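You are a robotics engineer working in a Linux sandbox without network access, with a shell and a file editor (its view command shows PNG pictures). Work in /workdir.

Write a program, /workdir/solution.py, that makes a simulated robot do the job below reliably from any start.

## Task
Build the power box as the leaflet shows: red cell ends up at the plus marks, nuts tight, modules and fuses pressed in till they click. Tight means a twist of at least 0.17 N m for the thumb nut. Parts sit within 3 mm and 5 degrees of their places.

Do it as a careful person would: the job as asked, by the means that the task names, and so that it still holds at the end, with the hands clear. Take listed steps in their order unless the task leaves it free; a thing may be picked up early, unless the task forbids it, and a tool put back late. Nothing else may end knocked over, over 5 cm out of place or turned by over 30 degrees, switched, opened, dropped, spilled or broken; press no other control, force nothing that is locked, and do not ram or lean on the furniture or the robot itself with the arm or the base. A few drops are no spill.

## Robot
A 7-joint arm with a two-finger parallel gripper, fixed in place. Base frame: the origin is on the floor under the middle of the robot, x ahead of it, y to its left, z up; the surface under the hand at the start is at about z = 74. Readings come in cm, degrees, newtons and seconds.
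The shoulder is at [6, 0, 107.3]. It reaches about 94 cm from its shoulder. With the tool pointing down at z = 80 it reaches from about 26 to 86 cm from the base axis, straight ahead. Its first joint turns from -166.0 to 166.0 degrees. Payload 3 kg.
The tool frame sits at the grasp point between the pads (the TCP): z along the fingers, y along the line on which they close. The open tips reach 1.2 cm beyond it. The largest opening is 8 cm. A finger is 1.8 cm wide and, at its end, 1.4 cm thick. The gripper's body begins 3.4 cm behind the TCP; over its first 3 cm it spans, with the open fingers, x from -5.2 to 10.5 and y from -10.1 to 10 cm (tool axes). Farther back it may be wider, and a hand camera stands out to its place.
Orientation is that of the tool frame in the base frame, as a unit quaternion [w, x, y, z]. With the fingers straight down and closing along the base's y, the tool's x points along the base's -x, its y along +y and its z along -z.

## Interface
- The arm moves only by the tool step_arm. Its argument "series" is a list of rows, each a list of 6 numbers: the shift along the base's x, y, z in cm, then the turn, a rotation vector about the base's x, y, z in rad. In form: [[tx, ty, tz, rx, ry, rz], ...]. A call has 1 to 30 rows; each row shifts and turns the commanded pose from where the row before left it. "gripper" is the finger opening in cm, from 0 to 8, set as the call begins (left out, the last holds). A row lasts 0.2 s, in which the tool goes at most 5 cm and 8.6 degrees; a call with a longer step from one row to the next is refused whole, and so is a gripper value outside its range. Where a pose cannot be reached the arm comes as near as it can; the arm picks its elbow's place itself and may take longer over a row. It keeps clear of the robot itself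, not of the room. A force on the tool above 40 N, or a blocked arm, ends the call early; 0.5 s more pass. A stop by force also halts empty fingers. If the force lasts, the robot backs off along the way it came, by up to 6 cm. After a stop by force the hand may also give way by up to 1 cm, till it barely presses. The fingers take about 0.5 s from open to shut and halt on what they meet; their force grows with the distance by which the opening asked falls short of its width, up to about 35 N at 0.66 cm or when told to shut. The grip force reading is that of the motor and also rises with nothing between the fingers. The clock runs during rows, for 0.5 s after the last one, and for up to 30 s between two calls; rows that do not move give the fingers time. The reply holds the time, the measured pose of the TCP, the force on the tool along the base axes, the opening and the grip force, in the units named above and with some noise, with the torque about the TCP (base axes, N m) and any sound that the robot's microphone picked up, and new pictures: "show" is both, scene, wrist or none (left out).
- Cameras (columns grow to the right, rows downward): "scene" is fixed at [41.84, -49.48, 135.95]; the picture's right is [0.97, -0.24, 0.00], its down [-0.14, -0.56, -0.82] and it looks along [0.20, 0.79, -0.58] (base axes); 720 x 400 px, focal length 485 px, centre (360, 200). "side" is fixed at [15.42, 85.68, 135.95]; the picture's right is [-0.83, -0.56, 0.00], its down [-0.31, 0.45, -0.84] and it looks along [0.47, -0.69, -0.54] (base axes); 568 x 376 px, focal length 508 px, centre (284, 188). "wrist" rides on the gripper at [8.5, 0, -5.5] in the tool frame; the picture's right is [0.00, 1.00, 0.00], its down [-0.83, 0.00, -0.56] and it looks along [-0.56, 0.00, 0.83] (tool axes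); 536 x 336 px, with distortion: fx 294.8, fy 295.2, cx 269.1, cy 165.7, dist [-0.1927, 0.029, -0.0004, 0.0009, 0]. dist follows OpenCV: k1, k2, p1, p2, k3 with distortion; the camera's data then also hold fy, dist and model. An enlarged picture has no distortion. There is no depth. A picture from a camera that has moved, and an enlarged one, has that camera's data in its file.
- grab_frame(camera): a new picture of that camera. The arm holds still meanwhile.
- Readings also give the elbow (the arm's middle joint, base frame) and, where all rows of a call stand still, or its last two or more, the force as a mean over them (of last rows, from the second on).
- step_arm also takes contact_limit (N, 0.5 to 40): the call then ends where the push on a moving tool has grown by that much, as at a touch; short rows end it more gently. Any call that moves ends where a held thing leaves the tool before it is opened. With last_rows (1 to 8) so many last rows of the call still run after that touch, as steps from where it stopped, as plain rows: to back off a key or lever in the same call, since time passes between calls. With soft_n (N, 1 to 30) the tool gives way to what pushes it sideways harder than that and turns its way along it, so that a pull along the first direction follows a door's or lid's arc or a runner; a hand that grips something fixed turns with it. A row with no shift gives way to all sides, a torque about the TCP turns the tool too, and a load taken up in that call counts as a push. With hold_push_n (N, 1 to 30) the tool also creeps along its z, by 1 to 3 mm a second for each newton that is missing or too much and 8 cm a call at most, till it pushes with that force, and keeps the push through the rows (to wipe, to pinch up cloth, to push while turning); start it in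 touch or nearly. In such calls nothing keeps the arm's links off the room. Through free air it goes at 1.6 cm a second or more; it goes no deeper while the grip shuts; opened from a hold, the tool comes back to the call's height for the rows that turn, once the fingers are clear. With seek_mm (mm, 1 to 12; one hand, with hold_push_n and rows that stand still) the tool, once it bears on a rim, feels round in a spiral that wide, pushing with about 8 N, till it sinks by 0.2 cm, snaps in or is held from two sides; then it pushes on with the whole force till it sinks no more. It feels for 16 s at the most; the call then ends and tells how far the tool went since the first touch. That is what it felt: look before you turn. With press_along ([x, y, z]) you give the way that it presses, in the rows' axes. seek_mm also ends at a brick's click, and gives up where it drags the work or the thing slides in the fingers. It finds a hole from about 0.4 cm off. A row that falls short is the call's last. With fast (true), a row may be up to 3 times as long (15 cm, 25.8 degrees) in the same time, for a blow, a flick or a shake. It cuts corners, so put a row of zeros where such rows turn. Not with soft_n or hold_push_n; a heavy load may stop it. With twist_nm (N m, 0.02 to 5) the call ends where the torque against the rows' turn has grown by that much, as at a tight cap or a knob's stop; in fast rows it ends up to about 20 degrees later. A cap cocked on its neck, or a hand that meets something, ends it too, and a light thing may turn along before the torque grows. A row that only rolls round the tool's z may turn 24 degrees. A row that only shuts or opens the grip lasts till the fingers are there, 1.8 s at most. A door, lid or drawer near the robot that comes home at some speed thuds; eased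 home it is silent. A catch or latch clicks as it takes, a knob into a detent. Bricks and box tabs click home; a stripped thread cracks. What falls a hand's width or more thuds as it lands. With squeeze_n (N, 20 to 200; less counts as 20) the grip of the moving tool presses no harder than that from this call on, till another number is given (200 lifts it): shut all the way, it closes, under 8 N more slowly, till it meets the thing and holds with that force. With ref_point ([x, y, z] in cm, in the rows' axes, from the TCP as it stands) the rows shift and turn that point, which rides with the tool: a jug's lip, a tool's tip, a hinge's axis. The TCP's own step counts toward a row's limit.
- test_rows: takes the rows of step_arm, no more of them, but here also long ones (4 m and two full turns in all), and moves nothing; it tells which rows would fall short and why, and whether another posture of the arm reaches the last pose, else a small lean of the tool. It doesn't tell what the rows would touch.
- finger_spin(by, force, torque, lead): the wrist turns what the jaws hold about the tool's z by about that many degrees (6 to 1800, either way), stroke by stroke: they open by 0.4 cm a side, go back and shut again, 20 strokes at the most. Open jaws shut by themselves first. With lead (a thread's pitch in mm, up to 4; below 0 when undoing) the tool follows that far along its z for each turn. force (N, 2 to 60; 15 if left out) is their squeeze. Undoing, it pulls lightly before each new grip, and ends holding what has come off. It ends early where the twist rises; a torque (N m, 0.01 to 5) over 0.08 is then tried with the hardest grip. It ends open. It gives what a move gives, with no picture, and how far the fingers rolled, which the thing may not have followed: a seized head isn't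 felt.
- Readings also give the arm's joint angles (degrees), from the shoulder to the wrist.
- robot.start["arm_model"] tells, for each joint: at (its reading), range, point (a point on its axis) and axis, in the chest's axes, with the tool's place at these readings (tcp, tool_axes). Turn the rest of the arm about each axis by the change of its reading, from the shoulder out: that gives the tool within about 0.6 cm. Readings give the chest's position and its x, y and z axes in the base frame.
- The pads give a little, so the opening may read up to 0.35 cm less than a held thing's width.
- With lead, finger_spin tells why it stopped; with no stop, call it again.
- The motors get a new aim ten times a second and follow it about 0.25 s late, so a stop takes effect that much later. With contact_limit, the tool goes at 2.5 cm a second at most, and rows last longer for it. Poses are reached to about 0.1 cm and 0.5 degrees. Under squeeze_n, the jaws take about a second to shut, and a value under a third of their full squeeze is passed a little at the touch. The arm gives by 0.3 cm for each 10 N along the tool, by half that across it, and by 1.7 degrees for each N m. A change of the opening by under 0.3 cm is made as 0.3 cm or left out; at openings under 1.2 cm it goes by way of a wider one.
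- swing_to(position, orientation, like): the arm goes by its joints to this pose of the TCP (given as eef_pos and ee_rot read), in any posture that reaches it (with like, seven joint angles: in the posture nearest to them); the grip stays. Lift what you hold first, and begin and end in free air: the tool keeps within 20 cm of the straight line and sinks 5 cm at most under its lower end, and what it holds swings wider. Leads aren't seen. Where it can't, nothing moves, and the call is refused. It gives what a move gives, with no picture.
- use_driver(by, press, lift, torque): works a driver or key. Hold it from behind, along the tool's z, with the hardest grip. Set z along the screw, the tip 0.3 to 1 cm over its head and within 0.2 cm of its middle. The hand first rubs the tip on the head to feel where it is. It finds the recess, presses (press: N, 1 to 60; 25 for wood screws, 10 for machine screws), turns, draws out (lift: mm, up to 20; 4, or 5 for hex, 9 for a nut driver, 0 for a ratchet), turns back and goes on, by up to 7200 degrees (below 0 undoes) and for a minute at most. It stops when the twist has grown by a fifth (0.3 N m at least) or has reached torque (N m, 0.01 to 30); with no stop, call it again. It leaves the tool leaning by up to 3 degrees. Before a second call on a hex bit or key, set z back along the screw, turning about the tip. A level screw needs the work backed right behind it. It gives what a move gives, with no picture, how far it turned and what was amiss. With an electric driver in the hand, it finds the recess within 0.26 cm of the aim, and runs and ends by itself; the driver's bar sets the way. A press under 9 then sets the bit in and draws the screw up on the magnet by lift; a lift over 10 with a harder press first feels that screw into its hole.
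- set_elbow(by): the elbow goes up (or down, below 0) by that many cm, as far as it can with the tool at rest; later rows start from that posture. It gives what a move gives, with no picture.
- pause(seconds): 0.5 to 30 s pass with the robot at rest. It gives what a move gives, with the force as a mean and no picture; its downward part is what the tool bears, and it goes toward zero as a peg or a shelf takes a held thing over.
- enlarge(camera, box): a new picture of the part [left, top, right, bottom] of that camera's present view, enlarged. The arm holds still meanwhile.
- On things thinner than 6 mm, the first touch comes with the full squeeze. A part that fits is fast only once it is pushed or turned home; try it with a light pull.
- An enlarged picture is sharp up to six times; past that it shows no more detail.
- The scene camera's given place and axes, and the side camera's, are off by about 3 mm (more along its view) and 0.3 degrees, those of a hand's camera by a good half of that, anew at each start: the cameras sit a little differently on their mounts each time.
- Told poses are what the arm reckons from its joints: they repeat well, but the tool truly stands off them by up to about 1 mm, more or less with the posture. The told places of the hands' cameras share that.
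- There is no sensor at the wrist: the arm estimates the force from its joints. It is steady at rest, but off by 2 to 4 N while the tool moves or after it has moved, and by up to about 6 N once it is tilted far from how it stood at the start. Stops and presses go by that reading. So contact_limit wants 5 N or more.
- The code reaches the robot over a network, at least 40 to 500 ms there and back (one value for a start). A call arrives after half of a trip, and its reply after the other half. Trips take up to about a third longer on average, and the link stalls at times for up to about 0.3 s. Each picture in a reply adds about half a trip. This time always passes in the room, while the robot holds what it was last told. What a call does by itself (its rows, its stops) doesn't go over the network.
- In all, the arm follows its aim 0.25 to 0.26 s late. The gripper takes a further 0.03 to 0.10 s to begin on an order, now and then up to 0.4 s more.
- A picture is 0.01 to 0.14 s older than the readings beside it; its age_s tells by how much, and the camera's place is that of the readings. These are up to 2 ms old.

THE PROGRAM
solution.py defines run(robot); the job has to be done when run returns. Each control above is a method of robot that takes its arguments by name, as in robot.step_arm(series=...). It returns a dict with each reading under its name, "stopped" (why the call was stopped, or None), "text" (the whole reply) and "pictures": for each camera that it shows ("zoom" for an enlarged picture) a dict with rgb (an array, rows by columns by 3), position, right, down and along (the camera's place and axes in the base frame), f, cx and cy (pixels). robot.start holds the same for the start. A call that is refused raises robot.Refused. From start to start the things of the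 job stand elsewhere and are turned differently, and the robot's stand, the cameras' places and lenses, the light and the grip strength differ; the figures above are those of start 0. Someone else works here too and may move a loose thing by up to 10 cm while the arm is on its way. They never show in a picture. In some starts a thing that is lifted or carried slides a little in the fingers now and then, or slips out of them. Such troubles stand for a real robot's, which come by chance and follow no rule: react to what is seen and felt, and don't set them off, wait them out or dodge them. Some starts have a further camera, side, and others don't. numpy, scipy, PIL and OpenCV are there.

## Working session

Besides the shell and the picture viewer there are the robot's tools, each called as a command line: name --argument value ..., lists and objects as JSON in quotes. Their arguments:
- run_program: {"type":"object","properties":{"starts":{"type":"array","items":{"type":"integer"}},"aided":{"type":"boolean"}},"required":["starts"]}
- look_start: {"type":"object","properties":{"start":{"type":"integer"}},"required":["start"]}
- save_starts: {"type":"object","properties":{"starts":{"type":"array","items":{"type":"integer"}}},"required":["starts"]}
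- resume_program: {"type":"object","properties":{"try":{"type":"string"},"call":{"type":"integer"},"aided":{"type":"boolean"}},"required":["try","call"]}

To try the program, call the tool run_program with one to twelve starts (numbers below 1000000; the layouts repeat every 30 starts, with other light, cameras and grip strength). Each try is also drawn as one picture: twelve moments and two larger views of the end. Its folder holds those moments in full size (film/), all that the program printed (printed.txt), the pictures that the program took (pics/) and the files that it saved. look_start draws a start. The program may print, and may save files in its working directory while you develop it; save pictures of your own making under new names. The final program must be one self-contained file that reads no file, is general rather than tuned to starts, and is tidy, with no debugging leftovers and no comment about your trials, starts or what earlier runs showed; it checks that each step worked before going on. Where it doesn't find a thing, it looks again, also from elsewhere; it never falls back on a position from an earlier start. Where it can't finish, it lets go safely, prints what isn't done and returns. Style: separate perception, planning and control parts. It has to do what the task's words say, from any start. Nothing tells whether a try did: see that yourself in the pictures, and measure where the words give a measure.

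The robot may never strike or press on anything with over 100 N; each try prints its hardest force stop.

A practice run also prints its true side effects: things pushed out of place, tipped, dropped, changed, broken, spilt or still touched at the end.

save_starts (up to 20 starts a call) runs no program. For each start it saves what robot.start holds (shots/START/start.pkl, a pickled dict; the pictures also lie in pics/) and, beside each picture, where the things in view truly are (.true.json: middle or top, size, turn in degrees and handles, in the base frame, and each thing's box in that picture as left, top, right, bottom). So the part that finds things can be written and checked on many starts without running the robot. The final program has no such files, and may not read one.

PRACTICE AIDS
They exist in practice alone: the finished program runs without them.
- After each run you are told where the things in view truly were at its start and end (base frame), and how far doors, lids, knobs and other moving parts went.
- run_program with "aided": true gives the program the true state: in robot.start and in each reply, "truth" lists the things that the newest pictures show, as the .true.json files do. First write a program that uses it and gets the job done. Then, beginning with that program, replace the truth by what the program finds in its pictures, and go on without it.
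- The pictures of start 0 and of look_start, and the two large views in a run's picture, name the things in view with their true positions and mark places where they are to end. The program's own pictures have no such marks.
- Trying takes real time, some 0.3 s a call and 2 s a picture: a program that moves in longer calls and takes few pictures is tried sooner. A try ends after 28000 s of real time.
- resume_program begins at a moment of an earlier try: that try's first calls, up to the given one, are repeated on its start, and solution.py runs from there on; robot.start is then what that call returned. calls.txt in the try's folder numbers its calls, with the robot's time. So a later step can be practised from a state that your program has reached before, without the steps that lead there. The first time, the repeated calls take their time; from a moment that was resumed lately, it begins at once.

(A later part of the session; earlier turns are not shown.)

```bash
cd /workdir; ls; wc -l src/*.py dev/x_log.py; cat runs/027_start0/printed.txt | head -250
```

```text
dev
pics
runs
shots
solution.py
src
start0
view
   149 src/10_geometry.py
   220 src/20_models.py
   188 src/30_vision.py
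    23 src/35_calibration.py
   179 src/40_finding.py
   194 src/45_scene.py
    40 src/47_checks.py
    86 src/50_kinematics.py
    73 src/55_room.py
   193 src/60_transfers.py
   153 src/65_steps.py
   101 src/70_arm.py
   107 src/75_lookout.py
   223 src/80_hand.py
    90 src/90_job.py
    98 dev/x_log.py
  2117 total
[2 3s]  scene + [('case', [66.0, 19.0, 80.0]), ('leaflet', [95.0, 18.0, 87.0])] - []
[11 15s] calibrated [(-8.6, 2.3), (-3.0, -2.3)] table 73.94 [0.08, 0.11, -0.08, 0.04, -0.05, -0.27] sup 0.9 true-est [0.04, -0.15, 0.09] tilt 0/0 dyaw -0
[13 18s]  scene + [('cell', [62.0, 41.0, 77.0]), ('cell', [73.0, 45.0, 77.0]), ('cell', [71.0, 38.0, 76.0]), ('orange fuse', [65.0, -2.0, 74.0]), ('lamp module', [82.0, 9.0, 76.0]), ('usb module', [81.0, -4.0, 76.0]), ('green fuse', [73.0, -8.0, 74.0])] - []
[15 23s]  scene + [('cell', [66.0, 51.0, 76.0]), ('copper link', [69.0, 57.0, 75.0])] - []
[17 26s]  scene + [('thumb nut', [50.0, 34.0, 75.0]), ('thumb nut', [51.0, 23.0, 75.0]), ('copper link', [51.0, 42.0, 75.0])] - []
[19 30s]  scene + [('fuse holder', [56.0, -5.0, 75.0]), ('clamp plate', [50.0, 12.0, 74.0]), ('yellow fuse', [56.0, -5.0, 76.0])] - []
[21 34s] PLAN cell [62.1, 41.1, 77.4] HOME yaw 30>23 pitch -0>0 w 3.2 open 5.2 level 19 true-est [0.08, -0.1, 0.06] tilt 180/180 dyaw 0
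[24 40s]  hover corr [0.04, 0.0] [[0.81, 1.0, 0.99], [0.83, 1.0, 0.84], [0.78, 0.92, 0.95]] true-est [0.08, -0.06, 0.06] tilt 180/180 dyaw 0
[27 46s]  gap 3.15 [0.8, -2.0, 1.5]
[30 53s]  hold: nominal true-est [-0.02, -0.04, -0.08] tilt 180/180 dyaw 0
[30 53s]     tight [0.07, 0.0, 0.01] [0.1, 0.2, -0.0] sup 0.84 true-est [-0.09, -0.04, -0.09] tilt 180/180 dyaw 0
[30 53s]     slid [0.06, 0.0, 0.02] [0.1, 0.3, -0.0] sup 0.85 true-est [-0.08, -0.04, -0.1] tilt 180/180 dyaw 0
[30 53s]    case [-0.05, -0.16, -0.12] sup 0.82 true-est [0.1, 0.0, 0.09] tilt 0/0 dyaw 0
[31 56s]  ease_in True calls 1 [-0.01, 0.01, -0.23] [1.2, 0.2, -0.3]
[34 58s]    case [0.04, 0.01, 0.01] sup 0.95 true-est [0.06, -0.01, 0.09] tilt 0/0 dyaw 0
[34 58s]  inspect [0.07, 0.0] sup 1.0 true-est [0.04, -0.04, -0.01] tilt 180/180 dyaw 0
in place: a cell with its red end down
[37 62s] PLAN cell [73.3, 44.8, 77.4] HOME yaw -255>-187 pitch 12>12 w 3.2 open 5.2 level 18 true-est [0.0, -0.15, 0.06] tilt 180/180 dyaw 0
[40 70s]  hover corr [0.09, 0.0] [[0.72, 0.96, 0.99], [0.64, 0.92, 0.93]] true-est [0.05, -0.07, 0.06] tilt 180/180 dyaw 0
[43 76s]  gap 3.15 [0.5, -1.4, 1.0]
[46 84s]  hold: nominal true-est [-0.04, 0.09, 0.02] tilt 180/180 dyaw 0
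[46 84s]     tight [0.05, 0.02, 0.05] [-0.1, -0.6, 0.1] sup 0.77 true-est [-0.09, 0.07, -0.03] tilt 180/179 dyaw 0
[46 84s]     slid [-0.04, 0.02, 0.18] [-0.1, 0.4, 0.1] sup 0.84 true-est [0.0, 0.07, -0.16] tilt 180/180 dyaw 0
[46 84s]    case [0.02, 0.05, 0.21] sup 0.83 true-est [0.04, -0.06, 0.09] tilt 0/0 dyaw -0
[47 87s]  ease_in True calls 1 [0.01, 0.03, -0.16] [-0.3, -1.2, 0.3]
[50 89s]    case [0.04, 0.01, 0.07] sup 0.83 true-est [0.01, -0.07, 0.09] tilt 0/0 dyaw -0
[50 89s]  inspect [-0.01, 0.0] sup 0.93 true-est [0.06, -0.13, 0.08] tilt 180/180 dyaw 0
in place: a cell with its red end down
[53 96s] PLAN cell [70.8, 37.8, 75.5] stage [62.0, 40.0] yaw -31>-240 pitch 30>-60 w 3.2 open 5.2 level 8 true-est [0.05, -0.09, 0.06] tilt 90/90 dyaw 0
[56 104s]  scene + [] - [('cell', [71.0, 38.0, 76.0])]
[56 104s]        confirm cell [73.7, 36.0, 75.5] 0 [0.0, 0.51, 0.98, 0.46, 0.0, 0.0]
[56 104s]        cell [73.7, 36.0, 75.5] 0 [7.43, 0.5, 0.98, 0.47, 0.0, 0.13]
[56 104s]        cell [73.7, 36.0, 75.5] 0 [7.83, 0.52, 0.98, 0.47, 0.0, 0.13]
[56 104s]        cell [73.7, 36.0, 75.5] 0 [7.61, 0.5, 0.99, 0.47, 0.0, 0.13]
setback: the cell is not where it was
[59 110s]  scene + [('cell', [71.0, 38.0, 76.0])] - []
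[61 112s] PLAN cell [70.7, 37.8, 75.5] stage [62.0, 40.0] yaw -31>-240 pitch 30>-60 w 3.2 open 5.2 level 8 true-est [0.05, -0.07, 0.06] tilt 90/90 dyaw 0
[64 123s]  scene + [('cell', [71.0, 38.0, 76.0])] - [('cell', [71.0, 38.0, 76.0])]
[64 123s]        confirm cell [73.6, 36.1, 75.5] 0 [0.0, 0.54, 0.97, 0.56, 0.0, 0.0]
[64 123s]        cell [73.6, 36.1, 75.5] 0 [6.92, 0.47, 0.97, 0.56, 0.0, 0.14]
setback: the cell is not where it was
[67 127s] PLAN cell [70.7, 37.8, 75.5] stage [62.0, 40.0] yaw -31>-240 pitch 30>-60 w 3.2 open 5.2 level 8 true-est [0.06, -0.1, 0.06] tilt 90/90 dyaw 0
[70 136s]  scene + [] - [('cell', [71.0, 38.0, 76.0])]
[70 136s]        confirm cell [73.6, 36.1, 75.5] 0 [0.0, 0.53, 0.97, 0.53, 0.0, 0.0]
[70 136s]        cell [73.6, 36.1, 75.5] 0 [7.56, 0.51, 0.97, 0.53, 0.0, 0.13]
[70 136s]        cell [73.6, 36.1, 75.5] 0 [7.42, 0.49, 0.99, 0.54, 0.0, 0.13]
setback: the cell is not where it was
[73 140s]  scene + [('cell', [71.0, 38.0, 76.0])] - []
[75 144s] PLAN cell [70.8, 37.8, 75.5] stage [62.0, 40.0] yaw -31>-240 pitch 30>-60 w 3.2 open 5.2 level 8 true-est [-0.02, -0.1, 0.06] tilt 90/90 dyaw 0
[78 156s]  scene + [] - [('cell', [71.0, 38.0, 76.0])]
[78 156s]        confirm cell [73.6, 36.0, 75.5] 0 [0.0, 0.5, 0.97, 0.49, 0.0, 0.0]
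[78 156s]        cell [73.6, 36.0, 75.5] 0 [7.64, 0.51, 0.98, 0.5, 0.0, 0.19]
[78 156s]        cell [73.6, 36.0, 75.5] 0 [7.82, 0.52, 0.98, 0.49, 0.0, 0.19]
[78 156s]        cell [73.6, 36.0, 75.5] 0 [7.82, 0.52, 0.98, 0.49, 0.0, 0.19]
[78 156s]        cell [73.6, 36.0, 75.5] 0 [7.54, 0.5, 0.99, 0.5, 0.0, 0.19]
setback: the cell is not where it was
[81 161s]  scene + [('cell', [71.0, 38.0, 76.0])] - []
[83 165s] PLAN cell [66.0, 51.4, 75.5] stage [60.0, 42.0] yaw -187>30 pitch -48>42 w 3.2 open 5.2 level 8 true-est [0.08, -0.14, 0.06] tilt 90/90 dyaw 0
[86 177s]  hover corr [0.13, 0.35] [[0.77, 1.0, 0.99]] true-est [0.06, -0.03, 0.06] tilt 90/90 dyaw 0
[89 183s]  gap 3.15 [0.8, 2.4, 2.0]
[91 189s]  hold: nominal true-est [-0.07, 0.06, -0.02] tilt 1/0 dyaw 0
[91 189s]     tight [0.01, 0.05, 0.05] [0.0, 0.2, -0.0] sup 0.7 true-est [-0.07, 0.02, -0.07] tilt 1/0 dyaw 0
[91 189s]     slid [-0.0, 0.05, 0.06] [0.0, -0.5, -0.0] sup 0.78 true-est [-0.06, 0.02, -0.07] tilt 1/0 dyaw 0
[98 201s] PLAN cell [70.8, 37.8, 75.5] stage [57.0, 50.0] yaw -211>-181 pitch -0>0 w 3.2 open 5.2 level 10 true-est [0.01, -0.13, 0.06] tilt 90/90 dyaw 0
[101 214s]  hover corr [0.11, 0.02] [[0.75, 1.0, 0.98]] true-est [-0.03, -0.02, 0.06] tilt 90/90 dyaw 0
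[104 221s]  gap 3.1 [0.9, -2.0, 0.8]
[107 227s]  hold: nominal true-est [0.01, 0.07, -0.07] tilt 90/90 dyaw 0
[107 227s]     tight [0.02, 0.01, 0.05] [0.0, 0.1, -0.0] sup 0.79 true-est [-0.01, 0.06, -0.11] tilt 90/90 dyaw 0
[107 227s]     slid [0.01, 0.01, 0.05] [0.0, 0.1, -0.0] sup 0.8 true-est [-0.01, 0.06, -0.12] tilt 90/90 dyaw 0
[114 241s] PLAN cell [54.0, 50.3, 75.5] stage [52.0, 52.0] yaw -181>-195 pitch -42>48 w 3.2 open 5.2 level 7 true-est [0.04, -0.14, 0.06] tilt 90/90 dyaw 0
[117 252s]  hover corr [0.12, 0.17] [[0.78, 0.73, 0.9], [0.9, 1.0, 1.0]] true-est [0.01, -0.04, 0.06] tilt 90/90 dyaw 0
[120 258s]  gap 3.13 [1.4, 1.0, -1.0]
[122 262s]  hold: nominal true-est [-0.14, -0.02, 0.14] tilt 2/0 dyaw 0
[122 262s]     tight [-0.04, -0.01, 0.09] [-0.0, 0.7, 0.1] sup 0.59 true-est [-0.11, -0.0, 0.04] tilt 2/0 dyaw 0
[122 262s]     slid [-0.03, -0.02, 0.1] [-0.0, -4.3, 0.1] sup 0.76 true-est [-0.12, 0.0, 0.04] tilt 2/5 dyaw 0
[129 276s] PLAN cell [52.1, 52.1, 77.4] HOME yaw 30>8 pitch -0>-0 w 3.2 open 5.2 level 19 true-est [-0.01, -0.14, 0.06] tilt 0/0 dyaw 0
[132 283s]  hover corr [0.09, 0.0] [[0.75, 1.0, 0.75]] true-est [0.04, -0.07, 0.06] tilt 0/0 dyaw 0
[135 289s]  gap 3.1 [0.0, -2.3, 0.0]
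[138 296s]  hold: nominal true-est [-0.04, -0.08, -0.11] tilt 1/0 dyaw 0
[138 296s]     tight [-0.01, 0.02, -0.0] [0.2, 0.2, -0.0] sup 0.77 true-est [-0.03, -0.11, -0.11] tilt 1/0 dyaw 0
[138 296s]     slid [0.05, 0.02, -0.1] [0.2, -0.5, 0.0] sup 0.79 true-est [-0.09, -0.1, -0.02] tilt 1/1 dyaw 0
[138 296s]    case [0.03, 0.04, 0.03] sup 0.99 true-est [0.09, -0.07, 0.09] tilt 0/0 dyaw 0
[139 300s]  ease_in True calls 1 [0.08, -0.03, -0.16] [1.2, -1.2, 0.7]
[142 302s]    case [-0.03, 0.0, 0.1] sup 0.99 true-est [0.13, -0.08, 0.09] tilt 0/0 dyaw -0
[142 302s]  inspect [0.06, 0.0] sup 0.72 true-est [0.09, -0.06, 0.0] tilt 0/0 dyaw 0
in place: a cell with its red end up
[145 306s] PLAN cell [60.0, 42.2, 77.4] HOME yaw 45>23 pitch -0>0 w 3.2 open 5.2 level 19 true-est [0.05, -0.1, 0.06] tilt 0/0 dyaw 0
[148 312s]  hover corr [0.06, 0.0] [[0.76, 1.0, 0.77]] true-est [0.04, -0.05, 0.06] tilt 0/0 dyaw 0
[151 317s]  gap 3.13 [1.0, -0.3, 1.7]
[154 324s]  hold: nominal true-est [0.05, -0.11, -0.07] tilt 0/0 dyaw 0
[154 324s]     tight [0.07, -0.0, -0.0] [0.1, -0.1, -0.0] sup 0.78 true-est [-0.03, -0.11, -0.07] tilt 0/0 dyaw 0
[154 324s]     slid [0.16, -0.0, -0.12] [0.1, -0.8, 0.0] sup 0.88 true-est [-0.11, -0.11, 0.05] tilt 0/1 dyaw 0
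[154 324s]    case [0.1, -0.07, -0.28] sup 0.73 true-est [0.03, -0.01, 0.09] tilt 0/0 dyaw 0
[155 328s]  ease_in True calls 1 [-0.01, 0.05, -0.1] [0.8, -0.2, 0.3]
[158 330s]    case [-0.05, 0.01, 0.14] sup 0.81 true-est [0.07, -0.02, 0.09] tilt 0/0 dyaw 0
[158 330s]  inspect [0.13, 0.0] sup 0.76 true-est [0.14, -0.02, -0.06] tilt 0/1 dyaw 0
in place: a cell with its red end up
[161 333s] PLAN copper link [50.6, 42.0, 74.6] HOME yaw 27>-262 pitch -0>0 w 2.8 open 4.8 level 14 true-est [0.09, -0.04, 0.01] tilt 0/0 dyaw -0
[164 340s]  hover corr [0.08, 0.07] [[0.84, 1.0, 0.98]] true-est [0.01, -0.02, 0.01] tilt 0/0 dyaw -0
[167 346s]  gap 2.76 [1.1, -0.1, 0.4]
[169 350s]  hold: nominal true-est [0.09, 0.01, -0.11] tilt 0/0 dyaw 1
[169 350s]     tight [0.0, 0.02, -0.02] [0.0, -0.5, -0.2] sup 0.97 true-est [0.09, -0.01, -0.09] tilt 0/0 dyaw 1
[169 350s]    case [0.03, 0.06, 0.24] sup 1.0 true-est [0.04, -0.08, 0.09] tilt 0/0 dyaw -0
[170 355s]  ease_in True calls 1 [0.04, -0.03, 0.04] [-0.4, -2.3, 3.8]
[173 357s]    case [0.02, -0.03, -0.28] sup 0.71 true-est [0.03, -0.05, 0.09] tilt 0/0 dyaw 0
[173 357s]  inspect [0.06, 0.68] sup 0.75 true-est [-0.01, -0.04, -0.05] tilt 0/0 dyaw 0
in place: a copper link
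[176 361s] PLAN copper link [69.0, 56.5, 74.6] HOME yaw -0>8 pitch 24>24 w 1.8 open 3.8 level 14 true-est [0.1, -0.09, 0.01] tilt 0/0 dyaw 0
[179 369s]  hover corr [0.07, 0.31] [[0.57, 1.0, 0.82]] true-est [0.14, -0.04, 0.01] tilt 0/0 dyaw 0
[182 376s]  gap 1.75 [1.6, 0.2, 0.6]
[184 380s]  hold: nominal true-est [-0.07, -0.01, 0.05] tilt 0/0 dyaw 0
[184 380s]     tight [0.01, -0.0, 0.03] [-0.0, 0.6, 0.1] sup 0.79 true-est [-0.08, -0.01, 0.02] tilt 0/0 dyaw 0
[184 380s]     slid [-0.13, -0.01, 0.14] [-0.0, -0.1, 0.0] sup 0.83 true-est [0.06, -0.0, -0.09] tilt 0/0 dyaw 0
[184 380s]    case [-0.05, -0.03, 0.05] sup 1.0 true-est [0.08, -0.02, 0.09] tilt 0/0 dyaw 0
[185 384s]  ease_in True calls 1 [0.01, -0.01, 0.01] [2.6, -0.5, 4.8]
[188 387s]    case [0.01, -0.01, -0.01] sup 0.97 true-est [0.07, -0.01, 0.09] tilt 0/0 dyaw 0
[188 387s]  inspect [0.04, 0.11] sup 0.52 true-est [-0.03, -0.0, -0.02] tilt 0/0 dyaw -0
in place: a copper link
[191 390s] PLAN clamp plate [50.2, 11.6, 74.4] HOME yaw 14>-262 pitch -0>0 w 3.6 open 5.6 level 14 true-est [0.06, -0.13, 0.06] tilt 0/0 dyaw 1
[194 398s]  hover corr [0.09, 0.04] [[1.0, 1.0, 1.0]] true-est [0.05, -0.04, 0.06] tilt 0/0 dyaw 1
[197 404s]  gap 3.52 [0.6, -2.3, 3.2]
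[199 408s]  hold: nominal true-est [0.08, 0.0, 0.2] tilt 0/0 dyaw 0
[199 408s]     tight [0.15, -0.04, 0.1] [-0.1, 1.3, -0.3] sup 0.74 true-est [-0.07, 0.04, 0.1] tilt 0/1 dyaw -0
[199 408s]     slid [0.01, -0.01, 0.29] [0.0, -0.2, 0.1] sup 0.99 true-est [0.07, 0.01, -0.09] tilt 0/0 dyaw 0
[199 408s]    case [0.01, 0.06, 0.02] sup 1.0 true-est [0.05, -0.07, 0.09] tilt 0/0 dyaw 0
[202 416s]    ! stopped in row 3: it sank and bears again, or is held from two sides; the commanded pose is now the measured one
[202 416s]  ease_in True calls 3 [-0.08, 0.01, -0.0] [0.8, -1.2, 1.3]
[205 419s]    case [0.02, 0.03, 0.0] sup 1.0 true-est [0.04, -0.1, 0.09] tilt 0/0 dyaw 0
[205 419s]  inspect [0.0, 0.0] sup 0.97 true-est [0.01, -0.03, 0.06] tilt 0/0 dyaw 0
in place: the clamp plate
[209 423s] PLAN thumb nut [51.3, 22.9, 74.8] HOME yaw 30>23 pitch -0>0 w 2.45 open 4.45 level 14 true-est [0.08, -0.14, 0.01] tilt 0/0 dyaw 0
[212 431s]  hover corr [0.09, 0.0] [[0.99, 1.0, 0.8]] true-est [0.06, -0.05, 0.01] tilt 0/0 dyaw 0
[215 436s]  gap 2.16 [1.4, 2.4, 1.7]
[217 439s]  hold: nominal true-est [-0.0, -0.02, 0.01] tilt 0/0 dyaw 0
[217 439s]     tight [0.01, 0.02, 0.01] [0.0, -0.5, 0.0] sup 0.68 true-est [-0.02, -0.04, -0.01] tilt 0/1 dyaw 0
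[217 439s]     slid [-0.21, 0.02, 0.16] [0.0, -3.3, 0.0] sup 0.83 true-est [0.21, -0.04, -0.15] tilt 0/4 dyaw 0
[217 439s]    case [-0.06, -0.04, 0.04] sup 0.97 true-est [0.09, -0.06, 0.09] tilt 0/0 dyaw -0
[218 441s]  ease_in True calls 1 [-0.01, 0.02, 0.03] [1.4, -0.8, 1.7]
[219 502s]  spin False ['fingers rolled: 900.0'] [64.3, 27.54, 86.57] [1.1, -1.9, 0.1]
[220 561s]  spin False ['fingers rolled: 900.0'] [64.26, 27.54, 86.16] [1.3, -1.1, 0.8]
[221 609s]  spin True ['fingers rolled: 574.0', 'stopped: the twist at the wrist rose to the torque asked for'] [64.26, 27.51, 86.01] [0.0, -0.1, 0.8]
[223 610s]    case [-0.14, 0.02, 0.39] sup 0.96 true-est [0.03, -0.08, 0.09] tilt 0/0 dyaw 1
[223 610s]  inspect [-0.02, 0.0] sup 0.96 true-est [-0.01, -0.08, 0.03] tilt 0/0 dyaw 0
in place: a thumb nut
[227 613s] PLAN thumb nut [50.5, 33.9, 74.8] HOME yaw 15>-7 pitch -0>-0 w 2.45 open 4.45 level 15 true-est [0.06, -0.13, 0.01] tilt 0/0 dyaw 0
[230 621s]  hover corr [0.06, 0.0] [[1.0, 1.0, 0.84]] true-est [0.06, -0.06, 0.01] tilt 0/0 dyaw 0
[233 626s]  gap 2.28 [0.7, -1.1, 0.9]
[236 631s]  hold: nominal true-est [-0.04, -0.06, -0.09] tilt 0/0 dyaw 0
[236 631s]     tight [0.01, 0.01, 0.0] [0.0, -0.5, -0.0] sup 0.79 true-est [-0.06, -0.07, -0.1] tilt 0/1 dyaw 0
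[236 631s]     slid [-0.17, 0.01, 0.12] [-0.0, -2.6, 0.0] sup 0.85 true-est [0.13, -0.07, -0.21] tilt 0/3 dyaw 0
[236 631s]    case [0.02, -0.07, 0.11] sup 0.89 true-est [0.01, -0.01, 0.09] tilt 0/0 dyaw 0
[237 633s]  ease_in True calls 1 [-0.01, 0.0, -0.03] [0.3, -0.4, 2.3]
[238 692s]  spin False ['fingers rolled: 900.0'] [65.04, 21.96, 86.5] [1.5, -3.0, -0.3]
[239 752s]  spin False ['fingers rolled: 900.0'] [65.08, 21.95, 86.25] [0.1, -0.6, 0.6]
[240 788s]  spin True ['fingers rolled: 323.0', 'stopped: the twist at the wrist rose to the torque asked for'] [65.07, 21.95, 86.17] [0.7, 0.9, -1.9]
[242 789s]    case [0.06, 0.02, 0.02] sup 0.94 true-est [-0.05, -0.03, 0.09] tilt 0/0 dyaw 0
[242 789s]  inspect [0.0, 0.0] sup 1.0 true-est [0.01, -0.08, 0.01] tilt 0/0 dyaw 0
in place: a thumb nut
[245 792s] PLAN lamp module [81.9, 8.5, 75.9] HOME yaw -15>-6 pitch -0>-0 w 3.6 open 5.6 level 9 true-est [-0.02, -0.1, 0.06] tilt 0/0 dyaw 0
[248 801s]  hover corr [0.03, 0.0] [[0.94, 0.77, 0.98]] true-est [-0.0, -0.07, 0.06] tilt 0/0 dyaw 0
[251 807s]  gap 3.5 [1.4, -0.5, 0.9]
[253 809s]  hold: nominal true-est [-0.01, -0.07, -0.0] tilt 1/0 dyaw 0
[253 809s]     tight [-0.02, 0.0, 0.0] [0.0, 0.1, 0.0] sup 0.97 true-est [0.01, -0.07, -0.01] tilt 1/0 dyaw 0
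[253 809s]    case [-0.01, 0.0, -0.11] sup 1.0 true-est [-0.04, -0.03, 0.09] tilt 0/0 dyaw 1
[254 812s]  ease_in True calls 1 [0.01, 0.01, 0.13] [-0.9, -1.7, 4.7]
[257 815s]    case [0.07, 0.0, 0.1] sup 0.93 true-est [-0.11, -0.04, 0.09] tilt 0/0 dyaw 0
[257 815s]  inspect [1.27, 0.0] sup 0.89 true-est [0.01, -0.1, 0.05] tilt 1/0 dyaw 0
[269 833s]    ! heard: snap
[270 834s]  press 0.08 [-3.0, 0.8, 12.6] clicks 1
in place: the lamp module
[274 838s] PLAN usb module [80.7, -4.0, 75.9] HOME yaw -201>-21 pitch -0>-0 w 3.6 open 5.6 level 10 true-est [-0.04, -0.09, 0.06] tilt 0/0 dyaw -0
[277 848s]  hover corr [0.1, 0.16] [[0.67, 1.0, 0.97]] true-est [-0.11, -0.02, 0.06] tilt 0/0 dyaw -0
[280 854s]  gap 3.47 [0.7, 0.3, 0.2]
[283 861s]  hold: nominal true-est [-0.11, -0.01, -0.09] tilt 1/0 dyaw 0
[283 861s]     tight [-0.06, 0.0, -0.01] [0.1, -0.5, 0.0] sup 0.8 true-est [-0.05, -0.01, -0.09] tilt 1/0 dyaw 0
[283 861s]     slid [-0.1, -0.0, 0.02] [0.1, -0.9, 0.0] sup 0.84 true-est [-0.01, -0.0, -0.11] tilt 1/1 dyaw 0
[283 861s]    case [-0.09, -0.04, -0.04] sup 0.98 true-est [-0.01, -0.0, 0.09] tilt 0/0 dyaw 1
[284 865s]  ease_in True calls 1 [0.01, 0.04, 0.06] [-0.1, -1.4, 8.1]
[287 867s]    case [0.07, 0.02, -0.3] sup 0.92 true-est [-0.08, -0.02, 0.09] tilt 0/0 dyaw 1
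[287 867s]  inspect [1.23, 0.43] sup 0.91 true-est [0.04, -0.05, -0.02] tilt 0/0 dyaw 0
[299 884s]    ! heard: snap
[301 886s]  press 0.09 [-4.7, 0.0, 14.3] clicks 1
in place: the usb module
[305 889s] PLAN yellow fuse [56.0, -5.2, 76.0] HOME yaw 77>-262 pitch 12>12 w 2.9 open 4.9 level 9 true-est [-0.04, -0.05, 0.06] tilt 0/0 dyaw 0
[308 898s]  hover corr [0.09, 0.13] [[1.0, 1.0, 1.0]] true-est [-0.05, 0.04, 0.06] tilt 0/0 dyaw 0
[311 903s]  gap 2.83 [0.1, 0.1, 1.7]
[313 906s]  hold: nominal true-est [0.03, 0.07, -0.13] tilt 0/0 dyaw 0
[313 906s]     tight [0.01, 0.02, -0.02] [0.1, -0.0, -0.0] sup 0.61 true-est [0.03, 0.05, -0.11] tilt 0/0 dyaw 0
[313 906s]     slid [0.17, 0.02, -0.11] [0.3, -3.4, -0.2] sup 0.69 true-est [-0.14, 0.04, -0.02] tilt 0/3 dyaw -0
[313 906s]    case [0.01, -0.06, 0.0] sup 0.98 true-est [-0.09, 0.04, 0.09] tilt 0/0 dyaw 1
[315 910s]  ease_in True calls 2 [-0.01, -0.04, 0.04] [-3.5, -1.3, 6.7]
[326 929s]    ! heard: snap
[327 930s]  press 0.03 [-1.8, 0.5, 13.6] clicks 1
in place: the yellow fuse
[331 933s] PLAN orange fuse [65.3, -2.0, 74.4] stage [65.0, -1.0] yaw 89>-61 pitch -0>0 w 2.9 open 4.9 level 3 true-est [-0.03, -0.07, 0.01] tilt 90/90 dyaw 0
[334 942s]  hover corr [0.12, 0.16] [[0.9, 1.0, 0.65]] true-est [0.0, 0.04, 0.01] tilt 90/90 dyaw 0
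[337 948s]  gap 2.81 [-0.6, -0.1, 0.8]
[340 954s]  hold: nominal true-est [-0.06, -0.01, -0.1] tilt 90/90 dyaw 0
[340 954s]     tight [0.02, 0.02, -0.0] [-0.0, -1.4, -0.1] sup 0.67 true-est [-0.08, -0.03, -0.1] tilt 90/89 dyaw 0
[340 954s]     slid [0.01, 0.02, 0.03] [-0.0, -3.0, -0.1] sup 0.68 true-est [-0.08, -0.03, -0.14] tilt 90/87 dyaw 0
[348 963s] PLAN orange fuse [66.0, -2.1, 74.4] stage [66.0, -2.0] yaw -241>-75 pitch 30>-60 w 2.9 open 4.9 level 5 true-est [-0.05, -0.08, 0.01] tilt 90/90 dyaw 0
[351 974s]  hover corr [0.03, 0.26] [[0.94, 1.0, 0.72]] true-est [-0.06, -0.05, 0.01] tilt 90/90 dyaw 0
[354 980s]  gap 2.81 [-0.4, -0.7, 2.2]
[357 988s]  hold: nominal true-est [0.08, 0.01, -0.02] tilt 0/0 dyaw 0
[357 988s]     tight [-0.0, 0.01, 0.01] [0.1, -0.4, 0.1] sup 0.95 true-est [0.09, 0.01, -0.03] tilt 0/0 dyaw 0
[365 997s] PLAN orange fuse [66.0, -1.9, 75.6] HOME yaw -255>-262 pitch -0>0 w 2.9 open 4.9 level 9 true-est [-0.01, -0.07, 0.06] tilt 0/0 dyaw 1
[368 1006s]  hover corr [0.08, 0.43] [[0.9, 1.0, 0.72]] true-est [-0.05, -0.0, 0.06] tilt 0/0 dyaw 1
[371 1011s]  gap 2.81 [0.3, -1.1, 1.6]
[373 1014s]  hold: nominal true-est [-0.0, 0.04, -0.05] tilt 1/0 dyaw 0
[373 1014s]     tight [0.09, -0.0, -0.03] [-0.0, 1.2, 0.0] sup 0.43 true-est [-0.1, 0.04, -0.02] tilt 1/1 dyaw 0
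[373 1014s]     slid [0.04, 0.01, 0.03] [-0.0, 7.0, 0.1] sup 0.59 true-est [-0.05, 0.03, -0.09] tilt 1/7 dyaw 0
[373 1014s]    case [0.03, 0.0, 0.18] sup 0.66 true-est [-0.12, 0.04, 0.09] tilt 0/0 dyaw 1
[374 1016s]  ease_in True calls 1 [0.01, -0.08, 0.09] [-2.5, -4.4, 8.6]
[386 1036s]    ! heard: snap
[386 1036s]    ! stopped in row 1: the force on the tool passed its limit at 40 N (the readings are from after the stop); the commanded pose is now the measured one
[390 1039s]  press 0.01 [-5.2, -0.5, 13.1] clicks 1
in place: the orange fuse
[394 1043s] PLAN green fuse [72.7, -7.9, 74.4] stage [70.0, -6.0] yaw -213>-90 pitch 30>-60 w 2.9 open 4.9 level 5 true-est [0.01, -0.13, 0.01] tilt 90/90 dyaw 0
setback: the arm cannot come down there from above
[397 1045s] PLAN green fuse [72.6, -7.9, 74.4] stage [70.0, -6.0] yaw -213>-90 pitch 30>-60 w 2.9 open 4.9 level 5 true-est [0.08, -0.13, 0.01] tilt 90/90 dyaw 0
setback: the arm cannot come down there from above
[400 1049s] PLAN green fuse [72.7, -7.8, 74.4] stage [70.0, -6.0] yaw -214>-90 pitch 30>-60 w 2.9 open 4.9 level 5 true-est [0.02, -0.18, 0.01] tilt 90/90 dyaw 0
setback: the arm cannot come down there from above
[403 1054s] PLAN green fuse [72.7, -7.9, 74.4] stage [70.0, -6.0] yaw -213>-90 pitch 30>-60 w 2.9 open 4.9 level 5 true-est [0.01, -0.14, 0.01] tilt 90/90 dyaw 0
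setback: the arm cannot come down there from above
[406 1059s]  scene + [] - [('green fuse', [73.0, -8.0, 74.0])]
[406 1059s]        green fuse [71.3, -6.9, 74.4] 0 [6.41, 0.98, 1.0, 0.39, 0.25, -0.0]
[406 1059s]        green fuse [75.1, -9.6, 74.4] 0 [5.96, 0.93, 1.0, 0.42, -0.03, 0.01]
[406 1059s]        green fuse [73.0, -10.8, 74.4] 0 [3.96, 0.62, 1.0, 0.08, -0.04, 0.02]
[406 1059s]        green fuse [71.2, -9.4, 74.4] 0 [3.95, 0.61, 1.0, 0.06, -0.01, 0.0]
[406 1059s]        green fuse [73.2, -8.0, 77.3] -1 [4.44, 0.88, 1.0, 0.07, 0.0, 0.02]
[406 1059s]        green fuse [73.3, -8.1, 77.3] -1 [4.02, 0.91, 1.0, 0.06, 0.02, 0.02]
[406 1059s]        green fuse [72.9, -7.7, 77.3] -1 [3.99, 0.82, 1.0, 0.13, 0.01, 0.03]
setback: the green fuse is not where it was
[408 1063s]  scene + [('green fuse', [73.0, -8.0, 74.0])] - []
[411 1064s] PLAN green fuse [72.7, -7.9, 74.4] stage [70.0, -6.0] yaw -213>-90 pitch 30>-60 w 2.9 open 4.9 level 5 true-est [-0.01, -0.14, 0.01] tilt 90/90 dyaw 0
setback: the arm cannot come down there from above
[414 1067s] PLAN green fuse [72.7, -7.9, 74.4] stage [70.0, -6.0] yaw -213>-90 pitch 30>-60 w 2.9 open 4.9 level 5 true-est [-0.0, -0.12, 0.01] tilt 90/90 dyaw 0
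setback: the arm cannot come down there from above
[417 1071s]  scene + [('green fuse', [74.0, -9.0, 74.0])] - [('green fuse', [73.0, -8.0, 74.0])]
[417 1071s]        green fuse [71.2, -7.0, 74.4] 0 [6.19, 0.98, 1.0, 0.41, 0.19, -0.0]
[417 1071s]        green fuse [75.2, -9.6, 74.4] 0 [6.19, 0.98, 1.0, 0.57, -0.02, 0.0]
[417 1071s] PLAN green fuse [73.8, -8.6, 74.4] stage [72.0, -10.0] yaw -213>-240 pitch -48>42 w 2.9 open 4.9 level 5 true-est [-1.09, 0.63, 0.01] tilt 90/90 dyaw 0
[420 1080s]  hover corr [0.09, 0.02] [[0.94, 1.0, 0.71]] true-est [-1.03, 0.69, 0.01] tilt 90/90 dyaw 0
[423 1086s]  gap 2.83 [2.3, -1.0, -0.7]
[425 1090s]  hold: nominal true-est [-0.89, -0.01, -0.97] tilt 180/0 dyaw -0
[425 1090s]     tight [0.11, 0.02, -0.05] [0.2, -0.9, -0.4] sup 0.41 true-est [-0.99, -0.03, -0.92] tilt 180/1 dyaw -0
[425 1090s]     slid [0.03, 0.01, -0.01] [0.1, -14.7, -0.2] sup 0.74 true-est [-0.92, -0.02, -0.96] tilt 180/15 dyaw -0
[432 1102s]  scene + [] - [('green fuse', [72.0, -10.0, 76.0])]
[432 1102s]        confirm green fuse [71.9, -9.9, 73.9] 1 [0.0, 0.55, 1.0, 0.45, 0.0, 0.0]
```

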